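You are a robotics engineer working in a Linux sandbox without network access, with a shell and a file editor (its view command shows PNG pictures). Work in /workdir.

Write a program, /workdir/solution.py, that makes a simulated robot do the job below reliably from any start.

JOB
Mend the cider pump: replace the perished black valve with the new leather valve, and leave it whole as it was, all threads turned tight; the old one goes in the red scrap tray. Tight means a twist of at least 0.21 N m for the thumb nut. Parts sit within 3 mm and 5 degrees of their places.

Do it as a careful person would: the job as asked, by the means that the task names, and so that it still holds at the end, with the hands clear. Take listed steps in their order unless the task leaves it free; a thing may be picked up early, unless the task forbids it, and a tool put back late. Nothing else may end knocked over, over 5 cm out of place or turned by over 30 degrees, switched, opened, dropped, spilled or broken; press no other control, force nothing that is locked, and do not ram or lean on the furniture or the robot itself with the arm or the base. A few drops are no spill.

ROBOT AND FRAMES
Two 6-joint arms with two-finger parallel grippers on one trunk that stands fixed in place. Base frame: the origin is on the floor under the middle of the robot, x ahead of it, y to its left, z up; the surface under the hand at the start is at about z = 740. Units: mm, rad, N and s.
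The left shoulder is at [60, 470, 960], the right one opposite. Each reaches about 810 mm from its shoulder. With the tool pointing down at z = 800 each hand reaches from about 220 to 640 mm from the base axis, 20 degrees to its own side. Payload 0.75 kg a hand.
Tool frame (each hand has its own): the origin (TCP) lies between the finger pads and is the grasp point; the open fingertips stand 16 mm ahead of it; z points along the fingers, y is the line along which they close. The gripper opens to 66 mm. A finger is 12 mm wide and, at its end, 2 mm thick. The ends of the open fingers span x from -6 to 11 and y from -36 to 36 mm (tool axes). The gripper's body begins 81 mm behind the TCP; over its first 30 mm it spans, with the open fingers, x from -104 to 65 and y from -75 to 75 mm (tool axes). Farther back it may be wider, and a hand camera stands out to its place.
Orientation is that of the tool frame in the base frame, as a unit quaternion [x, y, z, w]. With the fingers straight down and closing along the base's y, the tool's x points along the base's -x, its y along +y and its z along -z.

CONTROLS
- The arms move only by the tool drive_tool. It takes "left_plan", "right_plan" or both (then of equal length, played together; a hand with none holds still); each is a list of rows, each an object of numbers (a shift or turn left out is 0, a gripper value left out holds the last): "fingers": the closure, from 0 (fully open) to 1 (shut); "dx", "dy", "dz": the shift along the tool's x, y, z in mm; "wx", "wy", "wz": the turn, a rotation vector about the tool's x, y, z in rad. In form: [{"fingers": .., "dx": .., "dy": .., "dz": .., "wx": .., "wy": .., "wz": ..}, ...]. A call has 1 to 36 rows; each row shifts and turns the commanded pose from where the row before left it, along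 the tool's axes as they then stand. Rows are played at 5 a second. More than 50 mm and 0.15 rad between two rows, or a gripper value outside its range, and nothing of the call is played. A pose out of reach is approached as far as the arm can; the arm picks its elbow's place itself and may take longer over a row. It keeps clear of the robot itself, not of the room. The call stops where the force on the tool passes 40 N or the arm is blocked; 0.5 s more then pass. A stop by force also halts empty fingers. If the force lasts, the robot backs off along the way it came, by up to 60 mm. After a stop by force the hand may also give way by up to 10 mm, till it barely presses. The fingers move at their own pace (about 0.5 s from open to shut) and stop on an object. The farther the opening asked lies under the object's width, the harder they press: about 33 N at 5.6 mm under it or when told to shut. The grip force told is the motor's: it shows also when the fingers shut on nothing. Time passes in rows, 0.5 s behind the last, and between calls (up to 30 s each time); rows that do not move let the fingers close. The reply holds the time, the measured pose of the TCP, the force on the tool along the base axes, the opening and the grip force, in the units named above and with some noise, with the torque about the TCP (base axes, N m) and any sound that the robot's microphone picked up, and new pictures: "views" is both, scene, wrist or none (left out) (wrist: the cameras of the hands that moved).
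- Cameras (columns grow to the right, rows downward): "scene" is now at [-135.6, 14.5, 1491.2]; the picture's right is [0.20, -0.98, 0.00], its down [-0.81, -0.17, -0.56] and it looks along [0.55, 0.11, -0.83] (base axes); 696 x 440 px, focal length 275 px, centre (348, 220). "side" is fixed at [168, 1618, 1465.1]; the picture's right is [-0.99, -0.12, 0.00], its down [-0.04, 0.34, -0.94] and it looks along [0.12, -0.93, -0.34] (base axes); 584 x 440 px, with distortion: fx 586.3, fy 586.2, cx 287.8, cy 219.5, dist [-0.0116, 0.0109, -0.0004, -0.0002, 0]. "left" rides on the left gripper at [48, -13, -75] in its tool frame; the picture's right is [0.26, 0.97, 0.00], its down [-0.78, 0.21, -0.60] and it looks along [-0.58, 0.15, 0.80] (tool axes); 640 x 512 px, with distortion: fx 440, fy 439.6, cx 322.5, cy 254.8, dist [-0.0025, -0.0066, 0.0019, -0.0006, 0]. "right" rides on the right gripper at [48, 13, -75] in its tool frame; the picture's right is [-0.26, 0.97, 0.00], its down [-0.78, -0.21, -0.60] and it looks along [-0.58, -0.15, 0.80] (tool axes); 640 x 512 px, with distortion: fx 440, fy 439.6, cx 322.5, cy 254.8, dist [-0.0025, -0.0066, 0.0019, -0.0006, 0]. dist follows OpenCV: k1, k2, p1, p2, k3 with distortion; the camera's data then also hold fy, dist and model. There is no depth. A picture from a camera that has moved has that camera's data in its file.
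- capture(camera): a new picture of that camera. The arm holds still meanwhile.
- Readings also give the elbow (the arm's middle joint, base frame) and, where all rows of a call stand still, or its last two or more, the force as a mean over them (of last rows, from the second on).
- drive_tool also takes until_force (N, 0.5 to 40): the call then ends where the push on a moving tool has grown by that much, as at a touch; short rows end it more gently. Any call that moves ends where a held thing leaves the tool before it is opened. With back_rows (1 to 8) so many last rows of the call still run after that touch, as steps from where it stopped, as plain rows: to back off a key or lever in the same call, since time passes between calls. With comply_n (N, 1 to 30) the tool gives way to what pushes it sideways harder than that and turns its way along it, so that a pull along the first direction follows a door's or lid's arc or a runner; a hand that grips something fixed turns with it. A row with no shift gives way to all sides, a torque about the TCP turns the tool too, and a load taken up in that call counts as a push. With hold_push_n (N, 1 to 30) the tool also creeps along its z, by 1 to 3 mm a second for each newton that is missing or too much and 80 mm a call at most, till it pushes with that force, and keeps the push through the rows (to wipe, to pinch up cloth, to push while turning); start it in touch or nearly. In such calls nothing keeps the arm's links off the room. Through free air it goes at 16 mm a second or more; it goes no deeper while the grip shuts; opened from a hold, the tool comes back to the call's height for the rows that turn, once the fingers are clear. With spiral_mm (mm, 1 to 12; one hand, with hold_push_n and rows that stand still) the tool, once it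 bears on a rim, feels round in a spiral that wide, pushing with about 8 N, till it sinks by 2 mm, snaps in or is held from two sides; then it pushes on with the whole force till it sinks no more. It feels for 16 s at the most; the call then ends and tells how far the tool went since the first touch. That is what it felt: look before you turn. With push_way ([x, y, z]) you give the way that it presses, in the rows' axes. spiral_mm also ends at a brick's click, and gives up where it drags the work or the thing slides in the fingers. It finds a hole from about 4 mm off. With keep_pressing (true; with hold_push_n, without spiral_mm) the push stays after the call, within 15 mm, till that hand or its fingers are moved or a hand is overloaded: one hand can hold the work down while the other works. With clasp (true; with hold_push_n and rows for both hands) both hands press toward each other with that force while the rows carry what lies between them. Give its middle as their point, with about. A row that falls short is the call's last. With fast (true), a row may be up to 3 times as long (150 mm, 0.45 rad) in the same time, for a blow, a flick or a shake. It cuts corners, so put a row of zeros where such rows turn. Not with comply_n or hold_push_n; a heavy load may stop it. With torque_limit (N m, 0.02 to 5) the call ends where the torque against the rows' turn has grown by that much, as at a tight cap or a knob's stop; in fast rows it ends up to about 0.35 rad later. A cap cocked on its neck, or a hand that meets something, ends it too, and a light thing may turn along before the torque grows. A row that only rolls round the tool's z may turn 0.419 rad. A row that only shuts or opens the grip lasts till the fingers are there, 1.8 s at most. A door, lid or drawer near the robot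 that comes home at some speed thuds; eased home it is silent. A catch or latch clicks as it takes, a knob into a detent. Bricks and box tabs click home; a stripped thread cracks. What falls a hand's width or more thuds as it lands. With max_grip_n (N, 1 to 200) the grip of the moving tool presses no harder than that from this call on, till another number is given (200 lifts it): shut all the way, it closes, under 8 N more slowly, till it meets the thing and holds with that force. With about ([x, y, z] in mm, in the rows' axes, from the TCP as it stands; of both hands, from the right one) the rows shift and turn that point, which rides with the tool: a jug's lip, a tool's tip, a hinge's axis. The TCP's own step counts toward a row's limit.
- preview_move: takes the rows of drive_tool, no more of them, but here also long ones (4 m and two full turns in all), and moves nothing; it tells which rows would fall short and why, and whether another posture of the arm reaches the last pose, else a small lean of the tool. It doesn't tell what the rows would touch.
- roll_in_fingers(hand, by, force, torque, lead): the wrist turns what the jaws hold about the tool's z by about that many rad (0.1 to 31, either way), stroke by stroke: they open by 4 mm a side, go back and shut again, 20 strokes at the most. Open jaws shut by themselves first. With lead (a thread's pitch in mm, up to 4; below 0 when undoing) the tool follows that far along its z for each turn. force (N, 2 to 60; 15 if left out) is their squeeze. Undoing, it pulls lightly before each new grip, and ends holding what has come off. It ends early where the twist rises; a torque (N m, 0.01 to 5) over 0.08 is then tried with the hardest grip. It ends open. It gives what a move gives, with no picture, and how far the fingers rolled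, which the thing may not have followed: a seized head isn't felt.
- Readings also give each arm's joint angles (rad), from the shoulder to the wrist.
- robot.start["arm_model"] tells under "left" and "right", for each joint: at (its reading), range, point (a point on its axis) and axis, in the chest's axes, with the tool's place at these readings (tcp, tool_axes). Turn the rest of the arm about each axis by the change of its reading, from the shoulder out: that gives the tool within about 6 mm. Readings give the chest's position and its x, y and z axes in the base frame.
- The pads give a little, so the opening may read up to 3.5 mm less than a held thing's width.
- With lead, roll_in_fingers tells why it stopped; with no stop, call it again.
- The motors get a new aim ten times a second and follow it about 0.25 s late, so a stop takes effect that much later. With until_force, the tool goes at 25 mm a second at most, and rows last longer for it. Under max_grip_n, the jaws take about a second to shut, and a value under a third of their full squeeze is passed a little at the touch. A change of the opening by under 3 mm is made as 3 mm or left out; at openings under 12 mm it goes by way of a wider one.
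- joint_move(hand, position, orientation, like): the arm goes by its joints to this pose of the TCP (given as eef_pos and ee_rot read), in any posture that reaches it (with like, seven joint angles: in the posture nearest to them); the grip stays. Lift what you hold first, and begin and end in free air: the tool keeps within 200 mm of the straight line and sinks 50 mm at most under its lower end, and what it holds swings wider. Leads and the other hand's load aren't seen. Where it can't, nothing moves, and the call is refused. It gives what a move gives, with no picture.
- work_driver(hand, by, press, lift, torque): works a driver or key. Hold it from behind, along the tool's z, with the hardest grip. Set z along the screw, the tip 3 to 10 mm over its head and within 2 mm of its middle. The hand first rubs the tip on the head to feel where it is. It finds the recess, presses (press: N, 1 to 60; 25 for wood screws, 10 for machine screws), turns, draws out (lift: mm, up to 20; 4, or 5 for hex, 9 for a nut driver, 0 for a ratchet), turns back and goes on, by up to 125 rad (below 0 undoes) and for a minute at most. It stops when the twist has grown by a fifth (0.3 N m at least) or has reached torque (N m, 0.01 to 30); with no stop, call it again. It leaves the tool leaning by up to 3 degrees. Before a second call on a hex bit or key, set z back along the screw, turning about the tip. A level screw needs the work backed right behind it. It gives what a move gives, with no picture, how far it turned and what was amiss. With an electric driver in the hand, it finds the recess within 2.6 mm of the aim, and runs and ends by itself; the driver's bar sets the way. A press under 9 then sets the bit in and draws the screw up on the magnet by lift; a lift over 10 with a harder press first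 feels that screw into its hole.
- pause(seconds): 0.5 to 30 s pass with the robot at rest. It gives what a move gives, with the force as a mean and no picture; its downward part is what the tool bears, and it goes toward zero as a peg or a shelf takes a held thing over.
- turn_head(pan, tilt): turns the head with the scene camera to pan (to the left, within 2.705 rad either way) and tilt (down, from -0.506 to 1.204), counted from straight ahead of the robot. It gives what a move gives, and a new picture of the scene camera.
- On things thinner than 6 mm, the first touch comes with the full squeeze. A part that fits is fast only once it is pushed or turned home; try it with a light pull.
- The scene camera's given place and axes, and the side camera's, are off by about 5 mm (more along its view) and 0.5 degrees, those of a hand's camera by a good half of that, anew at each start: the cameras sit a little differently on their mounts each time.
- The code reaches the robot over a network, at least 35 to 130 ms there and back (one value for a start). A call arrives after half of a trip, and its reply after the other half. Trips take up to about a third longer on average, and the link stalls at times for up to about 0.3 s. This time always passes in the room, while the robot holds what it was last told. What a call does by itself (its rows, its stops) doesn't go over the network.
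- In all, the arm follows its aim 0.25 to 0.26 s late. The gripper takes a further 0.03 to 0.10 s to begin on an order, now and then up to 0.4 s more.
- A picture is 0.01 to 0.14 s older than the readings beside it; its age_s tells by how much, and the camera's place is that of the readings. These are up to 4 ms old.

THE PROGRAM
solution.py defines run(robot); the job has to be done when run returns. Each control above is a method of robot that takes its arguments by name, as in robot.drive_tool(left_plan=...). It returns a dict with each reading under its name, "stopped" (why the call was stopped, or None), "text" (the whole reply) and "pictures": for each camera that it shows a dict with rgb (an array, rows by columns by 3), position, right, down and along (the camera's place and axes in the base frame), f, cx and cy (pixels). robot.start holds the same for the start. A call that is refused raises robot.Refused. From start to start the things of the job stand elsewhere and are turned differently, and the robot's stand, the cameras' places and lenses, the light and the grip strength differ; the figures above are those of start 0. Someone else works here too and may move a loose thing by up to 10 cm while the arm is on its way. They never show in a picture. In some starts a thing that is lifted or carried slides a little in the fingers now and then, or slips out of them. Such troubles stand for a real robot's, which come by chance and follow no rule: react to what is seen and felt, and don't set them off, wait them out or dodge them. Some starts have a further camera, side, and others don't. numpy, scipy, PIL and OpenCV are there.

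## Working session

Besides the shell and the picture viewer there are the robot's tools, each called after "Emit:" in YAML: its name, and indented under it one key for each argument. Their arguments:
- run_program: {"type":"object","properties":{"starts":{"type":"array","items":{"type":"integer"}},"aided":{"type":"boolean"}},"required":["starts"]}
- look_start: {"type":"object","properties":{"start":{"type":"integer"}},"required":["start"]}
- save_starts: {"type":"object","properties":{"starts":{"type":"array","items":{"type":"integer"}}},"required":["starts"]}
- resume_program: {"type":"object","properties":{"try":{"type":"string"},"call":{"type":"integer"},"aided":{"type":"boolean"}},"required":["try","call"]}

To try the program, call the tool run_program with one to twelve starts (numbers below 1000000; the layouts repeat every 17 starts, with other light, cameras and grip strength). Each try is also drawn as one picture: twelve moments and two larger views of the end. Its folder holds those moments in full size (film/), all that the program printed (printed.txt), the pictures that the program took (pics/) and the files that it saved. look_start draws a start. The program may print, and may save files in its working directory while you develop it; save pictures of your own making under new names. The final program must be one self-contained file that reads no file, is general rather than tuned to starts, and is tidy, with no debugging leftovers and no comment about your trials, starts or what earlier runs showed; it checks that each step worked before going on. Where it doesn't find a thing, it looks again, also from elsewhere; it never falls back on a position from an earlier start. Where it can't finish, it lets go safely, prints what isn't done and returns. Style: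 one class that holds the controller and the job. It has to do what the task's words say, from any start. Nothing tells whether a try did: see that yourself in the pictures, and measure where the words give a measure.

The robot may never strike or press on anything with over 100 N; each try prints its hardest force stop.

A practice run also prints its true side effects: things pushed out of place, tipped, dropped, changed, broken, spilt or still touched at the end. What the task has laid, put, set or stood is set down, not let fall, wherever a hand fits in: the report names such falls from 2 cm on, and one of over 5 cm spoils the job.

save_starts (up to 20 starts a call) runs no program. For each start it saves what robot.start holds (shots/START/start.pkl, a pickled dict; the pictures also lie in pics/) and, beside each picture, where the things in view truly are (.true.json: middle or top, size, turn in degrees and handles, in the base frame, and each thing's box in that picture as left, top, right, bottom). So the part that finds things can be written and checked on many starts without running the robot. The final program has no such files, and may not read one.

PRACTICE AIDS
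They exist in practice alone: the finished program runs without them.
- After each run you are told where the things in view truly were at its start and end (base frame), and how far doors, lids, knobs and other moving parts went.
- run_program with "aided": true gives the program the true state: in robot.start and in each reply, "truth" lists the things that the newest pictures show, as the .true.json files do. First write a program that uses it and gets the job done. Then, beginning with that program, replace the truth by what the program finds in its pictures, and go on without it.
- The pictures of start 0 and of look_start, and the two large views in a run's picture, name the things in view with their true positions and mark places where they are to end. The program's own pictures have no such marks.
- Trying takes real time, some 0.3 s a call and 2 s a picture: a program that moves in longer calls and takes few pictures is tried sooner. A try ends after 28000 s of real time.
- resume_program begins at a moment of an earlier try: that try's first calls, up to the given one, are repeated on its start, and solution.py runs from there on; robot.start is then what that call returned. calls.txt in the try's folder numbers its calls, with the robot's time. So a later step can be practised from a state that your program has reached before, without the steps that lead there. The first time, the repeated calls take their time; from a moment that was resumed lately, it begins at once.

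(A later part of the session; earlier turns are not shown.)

```bash
cd /workdir && cat src/m_core.py src/n_world.py
```

```text
# ---------------------------------------------------------------- the controller and the job

SIDES, PARTNER = {'left': 1, 'right': -1}, {'left': 'right', 'right': 'left'}
FULL_WIDTH = 66.0
FOOT_SPREAD = np.array([50, 50, 0.5])
TURNS = np.arange(-31, 32) * 0.1
# A detour goes back along the fingers, up, toward the shoulder and aside, and leans the tool outward.
SHORT_DETOURS = [(back, up, inward, 0, 0) for back, up, inward in (
    (0, 0, 0), (50, 0, 0), (0, 50, 0), (0, 15, 60), (70, 60, 0), (0, 75, 70), (0, 140, 0), (0, 130, 130),
    (0, 230, 40))]
WIDE_DETOURS = SHORT_DETOURS + list(product((0,), (25, 90, 170), (0, 80), (-110, 0, 110), (0, 0.4)))
LOOKOUTS = [(x, y) for x in (300, 470) for y in (-360, -60, 60, 360)]
PARKING = [(x, y) for x in range(285, 450, 32) for y in range(-440, 441, 40)]
# How the tool leans toward a fallen part's top, and on which side it has its camera; the best come first.
FALLEN_LEANS = [(-0.74, 1), (-0.6, 1), (-0.45, 1), (-0.85, -1), (-0.3, 1), (-0.6, -1), (-0.15, 1), (0, 1), (-0.3, -1),
                (0, -1), (0.3, 1), (0.3, -1)]
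STROKE_LEANS = (0.0, 0.04, 0.08, 0.13, 0.19, 0.26, 0.33, 0.4, 0.5, 0.6)
TIGHT, FIRM = 0.33, 0.36


class PumpMender:
    """Controls both arms and does the job.

    A LookupError names a part that is not as expected and has to be looked for; a RuntimeError ends the job."""

    def __init__(self, robot):
        self.robot, self.now = robot, robot.start
        chest = frame(self.now['chest position'], np.array(self.now['chest axes']).T)
        self.arms = {hand: make_arm(self.now['arm_model'][hand], chest) for hand in SIDES}
        self.motors = {hand: Record(aim=self.joints(hand), pivot=self.read(hand)[:3, 3], lag=LAG_MEAN,
                                    doubt=np.diag(LAG_SPREAD ** 2), fixed_at=self.joints(hand), resting=False)
                       for hand in SIDES}
        size = len(ERROR_SPREAD)
        self.slots = {'left': slice(0, size), 'right': slice(size, 2 * size), 'foot': slice(2 * size, None)}
        self.belief = np.zeros(2 * size + 3)
        self.doubt = np.diag(np.r_[ERROR_SPREAD, ERROR_SPREAD, FOOT_SPREAD] ** 2)
        self.mounts, self.things, self.handled = {hand: self.camera_mount(hand) for hand in SIDES}, {}, set()
        for name, y in (('foot', 0), ('new valve', 330), ('tray', -330)):  # where the search for each begins
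            self.note(name, 'table', standing(np.mean(BENCH[0]), y, 0))
        for name, place in SEATS.items():
            self.things.setdefault(name, Record(parent='foot', place=place.copy()))

    # ------------------------------------------------------------ where the hands are

    def read(self, hand):
        return frame(self.now[hand + '_eef_pos'], Rotation.from_quat(self.now[hand + '_ee_rot']).as_matrix())

    def joints(self, hand):
        coarse, fine = np.array(self.now[hand + '_joint angles'])[MOVING], solve(self.arms[hand], self.read(hand))
        return fine if fine is not None and np.abs(fine - coarse).max() < 0.03 else coarse

    def width(self, hand):
        return float(self.now[hand + '_width'])

    def tool_at(self, hand, joints):
        """The best guess of the tool's true pose at these joint readings."""
        read = forward(self.arms[hand], joints)[0]
        return nudged(read, error_terms(self.arms[hand], joints) @ self.belief[self.slots[hand]], read[:3, 3])

    def tool(self, hand):
        read, terms = self.read(hand), error_terms(self.arms[hand], self.joints(hand))
        return nudged(read, terms @ self.belief[self.slots[hand]], read[:3, 3])

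    def joints_for(self, hand, pose):
        """The joint readings at which the tool truly is at the pose; None if it is out of reach."""
        arm = self.arms[hand]
        joints = solve(arm, pose)
        for _ in range(3):
            if joints is not None:
                offset = error_terms(arm, joints) @ self.belief[self.slots[hand]]
                joints = solve(arm, nudged(pose, -offset, pose[:3, 3]))
        return joints

    def learn(self, hand, seen, middle):
        """Takes a fit of the pump's foot into the belief about the hand's offsets and the foot's place."""
        foot, tool, joints = self.pose('foot'), self.tool(hand), self.joints(hand)
        drift = np.zeros(len(self.belief))
        travelled = min(1.0, 0.05 + np.linalg.norm(joints - self.motors[hand].fixed_at))
        drift[self.slots[hand]][-6:], drift[self.slots['foot']] = travelled * ERROR_REST ** 2, (0.05, 0.05, 4e-6)
        self.doubt, self.motors[hand].fixed_at = self.doubt + np.diag(drift), joints
        pivot = apply(seen.pose, middle)
        slope = np.zeros((6, len(self.belief)))
        slope[:, self.slots[hand]] = -carried(pivot - tool[:3, 3]) @ error_terms(self.arms[hand], joints)
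        slope[:, self.slots['foot']] = carried(pivot - foot[:3, 3])[:, [0, 1, 5]]
        noise = 4 * np.linalg.inv(seen.weight)
        surprise = gap(foot, seen.pose, middle)
        if surprise @ np.linalg.solve(slope @ self.doubt @ slope.T + noise, surprise) > 40:
            self.doubt[self.slots['foot'], self.slots['foot']] += np.diag(FOOT_SPREAD ** 2)
        gain = self.doubt @ slope.T @ np.linalg.inv(slope @ self.doubt @ slope.T + noise)
        self.belief = self.belief + gain @ surprise
        self.doubt = self.doubt - gain @ slope @ self.doubt
        x, y, yaw = self.belief[self.slots['foot']]
        self.note('foot', 'table', standing(x, y, TABLE, yaw))

    # ------------------------------------------------------------ driving the joints

    def drive(self, hand, rows, **options):
        """Plays rows that lead to the motors' aim; tells why, if they were stopped short of it."""
        motors = self.motors[hand]
        motors.resting = False
        for first in range(0, len(rows), 36):
            self.now = self.robot.drive_tool(**{hand + '_plan': rows[first:first + 36]}, **options)
            if self.now['stopped']:
                break
        if not self.now['stopped'] and np.abs(motors.aim - self.joints(hand)).max() > 0.25:
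            self.now['stopped'] = 'the arm did not follow'
        if self.now['stopped']:
            motors.aim, motors.pivot = self.joints(hand), self.read(hand)[:3, 3]
            forget(motors, 0, 0.5)
        self.notice_slips()
        return self.now['stopped']

    def send(self, hand, aims, **options):
        """Leads the motors' aim through the joint angles."""
        motors = self.motors[hand]
        poses = [forward(self.arms[hand], joints)[0] for joints in [motors.aim] + list(aims)]
        motors.aim = aims[-1]
        return self.drive(hand, rows_through(between(poses, 49.0, 0.148)), **options)

    def load(self, hand):
        return sum(PARTS[name].weight for name in self.group(hand)[1:])

    def lag_slopes(self, hand, joints, ways, pull=0.0):
        sag, play = lag_terms(self.arms[hand], joints, self.motors[hand].pivot, self.load(hand) + pull)
        return sag + np.reshape(ways, (-1, 1)) * play

    def aim_for(self, hand, joints, ways, pull=0.0):
        """The aim at which the joints, going in these ways, come to rest at these angles."""
        return joints + self.lag_slopes(hand, joints, ways, pull) @ self.motors[hand].lag

    def note_lag(self, hand, ways, before):
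        """Learns the lag from where the joints came to rest after a free move in the given ways."""
        motors, joints = self.motors[hand], self.joints(hand)
        forget(motors, 6, np.exp(-0.03 - np.linalg.norm(joints - before)))
        slopes = self.lag_slopes(hand, joints, ways)
        for joint in np.flatnonzero(ways):
            way, slope = ways[joint], slopes[joint]
            surprise = motors.aim[joint] - joints[joint] - slope @ motors.lag
            if abs(joints[joint] - before[joint]) < 0.0012:
                surprise = way * max(way * surprise + JERK[joint], 0)
            spread = slope @ motors.doubt @ slope + JERK[joint] ** 2
            gain = motors.doubt @ slope / max(spread, surprise ** 2 / 6)
            motors.lag = motors.lag + gain * surprise
            motors.doubt = motors.doubt - np.outer(gain, slope @ motors.doubt)

    def glide(self, hand, path, pace, free=True, pull=0.0, **options):
        """Leads the joints along the path, taking up their play; only a free move teaches their lag."""
        before = self.joints(hand)
        path = paced(self.arms[hand], [before] + path, pace)
        slack, aims = np.zeros(6), []
        for last, joints in zip([before] + list(path), path):
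            slack = np.clip(slack + (joints - last) / 0.002, -1, 1)
            aims.append(self.aim_for(hand, joints, slack, pull))
        stopped = self.send(hand, aims, **options)
        if free and not stopped:
            self.note_lag(hand, np.trunc(slack), before)
        return stopped

    def straight(self, hand, start, goal):
        """The joint path that takes the tool straight to the goal; None if it leaves the arm's reach."""
        path = [self.joints_for(hand, pose) for pose in between([start, goal], 18.0, 0.1)[1:]]
        return None if any(joints is None for joints in path) else path

    def swing(self, hand, start, goal):
        """The joint path to the goal on which all joints turn evenly."""
        first, last = self.joints_for(hand, start), self.joints_for(hand, goal)
        if first is None or last is None:
            return None
        return list(np.linspace(first, last, int(np.linalg.norm(last - first) / 0.06) + 2)[1:])

    def move(self, hand, goal, pace=12.0):
        """Goes straight to the goal, or as far toward it as the arm reaches."""
        path = [self.joints_for(hand, pose) for pose in between([self.tool(hand), goal], 18.0, 0.1)[1:]]
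        return self.glide(hand, list(takewhile(lambda joints: joints is not None, path)) or [self.joints(hand)], pace)

    def edge(self, hand, goal, within, point, pull=None):
        """One small step to the goal with as few joints as will do; with a pull, the hand may meet something."""
        tool, before, scale = self.tool(hand), self.joints(hand), np.repeat(within, (2, 1, 2, 1))
        slopes = carried(tool[:3, :3] @ point) @ forward(self.arms[hand], before)[2]
        step = best_step(slopes / scale[:, None], gap(tool, goal, point) / scale)
        brink = self.aim_for(hand, before, np.sign(step), pull or 0.0)
        if not self.send(hand, [brink + 0.3 * step, brink + step]) and pull is None:
            self.note_lag(hand, np.sign(step), before)

    def settle(self, hand, goal, within, point=(0, 0, 0), tries=8):
        """Edges the tool to the goal: within is how far the point may lie aside and up, and it may tilt and turn."""
        for _ in range(tries):
            if np.linalg.norm(gap(self.tool(hand), goal, point) / np.repeat(within, (2, 1, 2, 1))) < 1:
                break
            self.edge(hand, goal, within, point)

    def slide(self, name, goal, end, stride=5.0, stray=np.inf):
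        """Edges the held part to the height end over the goal, unless it strays that far aside; gives the height.

        Where the part sticks, the hand presses or pulls a little."""
        hand, point = self.holder(name), self.point(name)
        height, stuck = -gap(self.tool(hand), goal, point)[2], 0
        way = np.sign(end - height)
        while way * (end - height) > 1 and stuck < 3:
            step = min(stride, way * (end - height)) + 2 * (stuck > 0)
            self.edge(hand, backed(goal, up=height + way * step), (1, 2, 0.02, PARTS[name].leeway), point,
                      way * 2.0 * max(stuck - 1, 0))
            off = gap(self.tool(hand), goal, point)
            height, before = -off[2], height
            stuck = stuck + 1 if way * (height - before) < 1.2 else max(stuck - 1, 0)
            if np.hypot(*off[:2]) > stray:
                break
        return height

    def relax(self, hand):
        """Takes all push off the joints, so that they neither press nor creep."""
        self.send(hand, [self.aim_for(hand, self.joints(hand), 0)])

    def swivel(self, hand, point, angle, press=0.0, **options):
        """Turns the tool about the upright through a point of it, pressing down with that force."""
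        tool = self.tool(hand)
        path = [self.joints_for(hand, nudged(tool, np.r_[-UP * press * min(0.5, 2 * share), UP * angle * share],
                                             apply(tool, point))) for share in np.arange(1, 9) / 8]
        return self.glide(hand, [joints for joints in path if joints is not None], 14, False, -press, **options)

    def roll(self, hand, angle, before=(), after=(), **options):
        """Rolls the wrist alone, between other rows; anticlockwise, where the tool points down."""
        arm, motors, count = self.arms[hand], self.motors[hand], int(abs(angle) / 0.4) + 1
        motors.aim = motors.aim - (0, 0, 0, 0, 0, angle * arm.axes[5] @ arm.tool[:3, 2])
        return self.drive(hand, [*before, *[{'wz': -angle / count}] * count, *after], **options)

    def jaws(self, hand, width):
        self.drive(hand, [{'fingers': float(np.clip(1 - width / FULL_WIDTH, 0, 1))}])
        return self.width(hand)

    # ------------------------------------------------------------ where the parts are

    def pose(self, name):
        if name == 'table':
            return np.eye(4)
        if name in SIDES:
            return self.tool(name)
        return self.pose(self.things[name].parent) @ self.things[name].place

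    def note(self, name, parent, pose):
        self.things[name] = Record(parent=parent, place=inverse(self.pose(parent)) @ pose)

    def stand(self, name, parent, pose):
        """Notes that a part has come to rest near the pose.

        A nut on the pump is on its rod; the head rests on the barrel, or else on the piston."""
        tilt = min((0.0, *PARTS[name].rests), key=lambda rest: abs(rest - tilt_of(pose)))
        self.note(name, parent, leaned(pose, tilt, PARTS[name].waist if tilt else 0))
        if name == 'tray':
            self.things[name].place[2, 3] = TABLE
        elif name in NUTS and parent == 'foot':
            self.things[name].place = frame((*SEATS[name][:2, 3], min(self.things[name].place[2, 3], ROD_TOP)))
        elif name == 'plunger' and parent == 'foot':
            self.things['head'] = Record(parent=parent, place=SEATS['head'])
        elif name == 'plunger':
            self.things['head'] = Record(parent=name, place=HEAD_ON_PISTON)

    def fallen(self, name):
        return tilt_of(self.pose(name)) > 0.4

    def middle(self, name):
        return apply(self.pose(name), UP * PARTS[name].top / 2)

    def near_seat(self, name, pose):
        return name in SEATS and np.linalg.norm((pose - self.pose('foot') @ SEATS[name])[:3, 3] / (15, 15, 30)) < 1

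    def floor(self, name, points):
        """The height on which the part would rest at each point; only a handled one can be on the pump's board."""
        over = (np.abs(apply(inverse(self.pose('foot')), points))[..., :2] < FOOT[0].half[:2]).all(-1)
        return TABLE + BOARD_TOP * over * (name in self.handled)

    def notice_slips(self):
        """Where fingers have shut on nothing, notes where their part should have landed and has it looked for."""
        for hand in SIDES:
            name = self.held(hand)
            if name and self.width(hand) < 5:
                pose = self.pose(name)
                pose[2, 3] = TABLE + (THREAD_TOP if name in NUTS else SEATS[name][2, 3])
                if not self.near_seat(name, pose):
                    pose[2, 3] = self.floor(name, pose[:3, 3])
                self.stand(name, 'foot' if self.near_seat(name, pose) else 'table', pose)
                raise LookupError(name)

    def group(self, name):
        """The part or hand, with all that rests on it."""
        return [name] + [member for child, thing in self.things.items() if thing.parent == name
                         for member in self.group(child)]

    def holder(self, name):
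        return next((hand for hand in SIDES if name in self.group(hand)), None)

    def held(self, hand):
        return (self.group(hand) + [None])[1]

    def scene(self, without=()):
        return [(PARTS[name], self.pose(name)) for name in self.things if name not in without]

    def partner(self, hand, girth):
        """The other arm, as a scene."""
        other = PARTNER[hand]
        return [(limb(self.arms[other], self.joints(other), self.width(other), girth), self.tool(other))]

    def shape(self, name):
        """The names and solids of what is fitted to a picture together with the part."""
        names = [member for member in self.group(name) if member in (name, 'barrel', 'head', *NUTS)]
        back = inverse(self.pose(name))
        return names, [solid for member in names for solid in placed(PARTS[member].solids, back @ self.pose(member))]

    # ------------------------------------------------------------ looking

    def camera_mount(self, hand):
        picture = self.now['pictures'][hand]
        return calibrate(picture, inverse(self.read(hand)) @ camera_pose(picture), self.width(hand))

    def view(self, hand):
        picture = self.robot.capture(camera=hand)['pictures'][hand]
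        view = make_view(picture, self.tool(hand) @ self.mounts[hand])
        mask_fingers(view, self.mounts[hand], self.width(hand))
        view.hiding = [] if self.motors[PARTNER[hand]].resting else self.partner(hand, 1.5)
        return view

    def screens(self, view, name):
        """What may hide the part in the picture."""
        things = self.scene(self.shape(name)[0] + ['dish']) + view.hiding
        return [(thing.solids, pose) for thing, pose in things] + [(ROBOT, np.eye(4))]

    def match(self, view, name, guesses, prior, reach):
        """The fit near one of the guesses that explains most of the picture; None if it doesn't show the part."""
        solids, others = self.shape(name)[1], self.screens(view, name)
        fits = [fit(view, solids, guess, prior + spin_lock(guess) * (len(PARTS[name].yaws) == 1), others, reach)
                for guess in guesses]
        colour = 0 if self.holder(name) else PARTS[name].colour * (1 if len(guesses) > 1 else 0.4)
        twins = [self.pose(nut)[:3, 3] for nut in NUTS if name in NUTS and nut != name]
        fits = [seen for seen in fits if seen.quality >= PARTS[name].quality
                and (seen.colour >= colour or tilt_of(seen.pose) > 2.5 and seen.quality > 0.7)
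                and seen.count >= (90 if name == 'foot' else 18)
                and all(np.linalg.norm(seen.pose[:3, 3] - twin) > 24 for twin in twins)]
        return max(fits, default=None, key=lambda seen: (seen.quality - 0.45) * seen.count * (1 + seen.colour)
                   * np.exp(-(seen.rise / 20) ** 2))

    def discover(self, view, name, area=BENCH):
        """Searches an area of the table for a part and notes it, if it is there; a handled one may have fallen."""
        solids, eye, handled, guesses = self.shape(name)[1], view.pose[:3, 3], name in self.handled, []
        for tilt in (0.0, *PARTS[name].rests * handled):
            poses = resting_poses(name, tilt, 13 if name in TALL or np.ptp(area[0]) < 50 else 7)
            places = scan(view, solids, poses, area, partial(self.floor, name))
            rays = np.reshape([apply(place, UP * PARTS[name].top / 2) - eye for place in places], (-1, 3))
            guesses += list(compress(places, cast(self.screens(view, name), eye, rays)[0] > 1))[:4]
        seen = self.match(view, name, guesses, firmness(25, 20, 0.04 if handled else 0.08, 0.2), 24)
        if seen is None or abs(apply(seen.pose, PARTS[name].skin)[:, 2].min() - TABLE) > 50:
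            return False
        pose = min(seen.pose @ ALIKE.get(name, [np.eye(4)]), key=lambda pose: np.linalg.norm(pose - self.pose(name)))
        if name == 'foot':
            self.belief[self.slots['foot']], pose[2, 3] = (*pose[:2, 3], heading(pose[:3, 0])), TABLE
            self.doubt[self.slots['foot'], self.slots['foot']] += np.diag(FOOT_SPREAD ** 2)
        self.stand(name, 'foot' if self.near_seat(name, pose) else 'table', pose)
        return True

    def fix(self, hand, view):
        """Learns from the picture how the hand stands to the pump; tells whether it shows the pump."""
        for reach in (21, 75):
            seen = self.match(view, 'foot', [self.pose('foot')], firmness(25, 25, 0.1, 0.1), reach)
            if seen is not None:
                self.learn(hand, seen, middle_of(self.shape('foot')[1]))
                view.pose = self.pose('foot') @ inverse(seen.pose) @ view.pose
                return True
        return False

    def sight(self, hand, name):
        """Looks at a part that is not in the hand and notes where it stands; gives the view."""
        view, parent = self.view(hand), self.things[name].parent
        if name in self.group('foot') and not self.fix(hand, view) and name not in TALL:
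            raise LookupError('foot')
        if name == 'foot':
            return view
        close = firmness(3, 1, 0.005, 0.1) if parent == 'foot' else firmness(15, 8, 0.02, 0.1)
        for prior, reach in ((close, 27), (firmness(15, 12, 0.04, 0.1), 90)):
            seen = self.match(view, name, [self.pose(name)], prior, reach)
            if seen is not None:
                if name not in NUTS or parent != 'foot':
                    self.stand(name, parent, seen.pose)
                return view
        raise LookupError(name)

    def holds(self, hand, name):
        least, most = PARTS[name].widths
        return least < self.width(hand) < (FULL_WIDTH - 5 if self.fallen(name) else most)

    def check_hold(self, hand, name):
        """Notes how the part sits in the fingers; gives how far it has slid down in them."""
        pose = self.pose(name)
        guesses = [backed(pose, up=-drop) for drop in ((0, 12, 24) if name == 'barrel' else (0,))]
        seen = self.match(self.view(hand), name, guesses, firmness(2.5, 4, 0.02, 0.001), 30)
        if seen is not None:
            self.note(name, hand, seen.pose)
        return pose[2, 3] - self.pose(name)[2, 3]

    def facing(self, hand, target, way, lean, distance):
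        """The tool's pose at which its camera sees the target between the jaws."""
        axes, mount = aimed(way, lean), self.mounts[hand]
        return frame(target - axes @ (mount[:3, :3] @ unit((0, -0.08, 1)) * distance + mount[:3, 3]), axes)

    def open_up(self, hand):
        if self.width(hand) < FULL_WIDTH - 3:
            self.jaws(hand, FULL_WIDTH)

    def gaze(self, hand, target, distance, leans=(0.0, 0.25, 0.5)):
        """Brings the camera of an empty hand to that distance from the target, if it can."""
        self.open_up(hand)
        for lean, share in product(leans, (0.5, 0, 1)):
            tool = self.facing(hand, target, share * heading(target - self.arms[hand].shoulder), lean, distance)
            if self.merit(hand, [tool], self.outside(hand), self.scene()) > 0.95:
                with suppress(RuntimeError):
                    self.travel(hand, tool)
                    return True
        return False

    def seek(self, name):
        """Looks over the table, beginning where the part was last thought to be, till it is found."""
        last = self.pose(name)[:2, 3]
        spots = sorted(LOOKOUTS, key=lambda spot: np.linalg.norm(spot - last))
        for distance, (x, y) in product((450, 370), [last] + spots):
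            hand = 'left' if y >= 0 else 'right'
            looking = self.gaze(hand, np.array([x, y, TABLE + 50]), distance)
            if looking and self.discover(self.view(hand), name) and self.confirm(name):
                return
        raise RuntimeError(f'I cannot find the {name}')

    def close_in(self, name):
        """Brings the camera of the hand on the part's side over it; gives that hand."""
        hand = 'left' if self.middle(name)[1] >= 0 else 'right'
        self.gaze(hand, self.middle(name), 330 if name in ('foot', *TALL) else 280)
        return hand

    def confirm(self, name):
        """Tells whether a near look shows the part about where it is thought to be; a nearer one, which way up."""
        hand = self.close_in(name)
        if name in self.handled and self.things[name].parent == 'table' and not self.stays_upright(name):
            if not self.discover(self.view(hand), name, self.middle(name)[:2, None] + (-90, 90)):
                return False
            self.gaze(hand, self.middle(name), 165 + PARTS[name].top, (0.35, 0.15, 0))
            return self.discover(self.view(hand), name, self.middle(name)[:2, None] + (-20, 20))
        try:
            self.sight(hand, name)
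        except LookupError:
            return False
        return True

    def locate(self, name):
        """Makes sure where a part is, and first the pump, if it should be on that; a fallen part is stood up."""
        for member in dict.fromkeys(['foot'] * (name in self.group('foot')) + [name]):
            if not self.confirm(member):
                self.seek(member)
        if self.fallen(name) and not (name == 'old valve' and self.in_tray(name)):
            self.stand_up(name)
            raise LookupError(name)

    def watch_out(self, name):
        """Looks where the tall parts on the table stand by now, before a hand reaches past them for the part."""
        for other in sorted(TALL, key=lambda other: other == name):
            if self.things[other].parent == 'table':
                self.locate(other)

    def vantages(self, hand, name):
        """The two poses from which the hand best sees where the part in the other hand is; the nearer one first."""
        self.open_up(hand)
        pose, points, tools, gains = self.pose(name), self.outside(hand), [], []
        target = np.r_[pose[:2, 3], np.clip(pose[2, 3], TABLE + 70, TABLE + 150)]
        scene, spots = self.scene() + self.partner(hand, 50), apply(pose, PARTS[name].skin)
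        hiding = [(thing.solids, place) for thing, place in self.scene(self.group(name)) + self.partner(hand, 1.5)]
        for way, lean in product(np.arange(-11, 12) * 0.22, (0.0, 0.22, 0.45)):
            for distance in (255, 300, 350, 420):
                tool = self.facing(hand, target, way, lean, distance)
                eye = apply(tool, self.mounts[hand][:3, 3])
                if eye[0] < 540 and self.merit(hand, [tool], points, scene) > 0.75:
                    shown, ray = np.mean(cast(hiding, eye, spots - eye)[0] > 1), unit(target - eye)
                    gains.append((1000 * shown / distance) ** 2 * (np.eye(3) - np.outer(ray, ray)))
                    tools.append(tool)
                    break
        if not tools:
            raise RuntimeError(f'the {hand} hand cannot watch the {name}')
        gains, tools = np.array(gains), np.array(tools)
        doubts = np.linalg.inv(np.eye(3) / 4 + gains[:, None] + gains)
        away = np.linalg.norm(tools[:, :3, 3] - self.tool(hand)[:3, 3], axis=1)
        apart = np.linalg.norm(tools[:, None, :3, 3] - tools[:, :3, 3], axis=2)
        costs = np.log(doubts[..., 0, 0] + doubts[..., 1, 1]) + (away[:, None] + apart) / 800
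        return tools[list(np.unravel_index(costs.argmin(), costs.shape))]

    def inspect(self, name):
        """Notes how a part truly hangs over the pump; but for a nut, the other hand looks at it from two sides."""
        hand, shown = self.holder(name), 0
        watcher = hand if name in NUTS else PARTNER[hand]
        prior = firmness(3, 3, 0.025, 0.08)
        for tool in [self.tool(hand)] if watcher == hand else self.vantages(watcher, name):
            if np.linalg.norm(tool - self.tool(watcher)) > 15:
                self.follow(watcher, tool)
            seen = self.match(self.sight(watcher, 'foot'), name, [self.pose(name)], prior, 24)
            if seen is not None:
                self.note(name, hand, seen.pose)
                prior, shown = seen.weight / 9, shown + 1
        if not shown:
            raise LookupError(name)

    def rise(self, hand, name):
        """How high the hand sees the part's lower rim over its seat; of the plunger, the head counts."""
        member = 'head' if name == 'plunger' else name
        view = self.sight(hand, 'foot')
        seat = self.pose('foot') @ SEATS[member]
        guesses = [seat, backed(seat, up=12)] if member == 'head' else [self.pose(name)]
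        seen = self.match(view, member, guesses, firmness(1.2, 6, 0.03, 0.03), 24)
        if seen is None and member == 'head':
            return np.inf
        offset = inverse(seat) @ (self.pose(name) if seen is None else seen.pose)
        return offset[2, 3] + PARTS[member].radius * np.linalg.norm(offset[2, :2])

    def is_home(self, hand, name):
        """Looks whether a part that has been let go sits in its seat."""
        if name == 'plunger':
            return self.rise(hand, name) < 7
        self.sight(hand, name)
        return np.linalg.norm(self.things[name].place[:3, 3] - SEATS[name][:3, 3]) < 3.6

    def in_tray(self, name):
        return np.abs(apply(inverse(self.pose('tray')), self.middle(name))[:2]).max() < 40

    def is_scrapped(self, name):
        """Looks where the tray is, and whether the part lies well inside it."""
        self.seek('tray')
        if self.things[name].parent != 'foot':
            self.locate(name)
        return self.in_tray(name)
```

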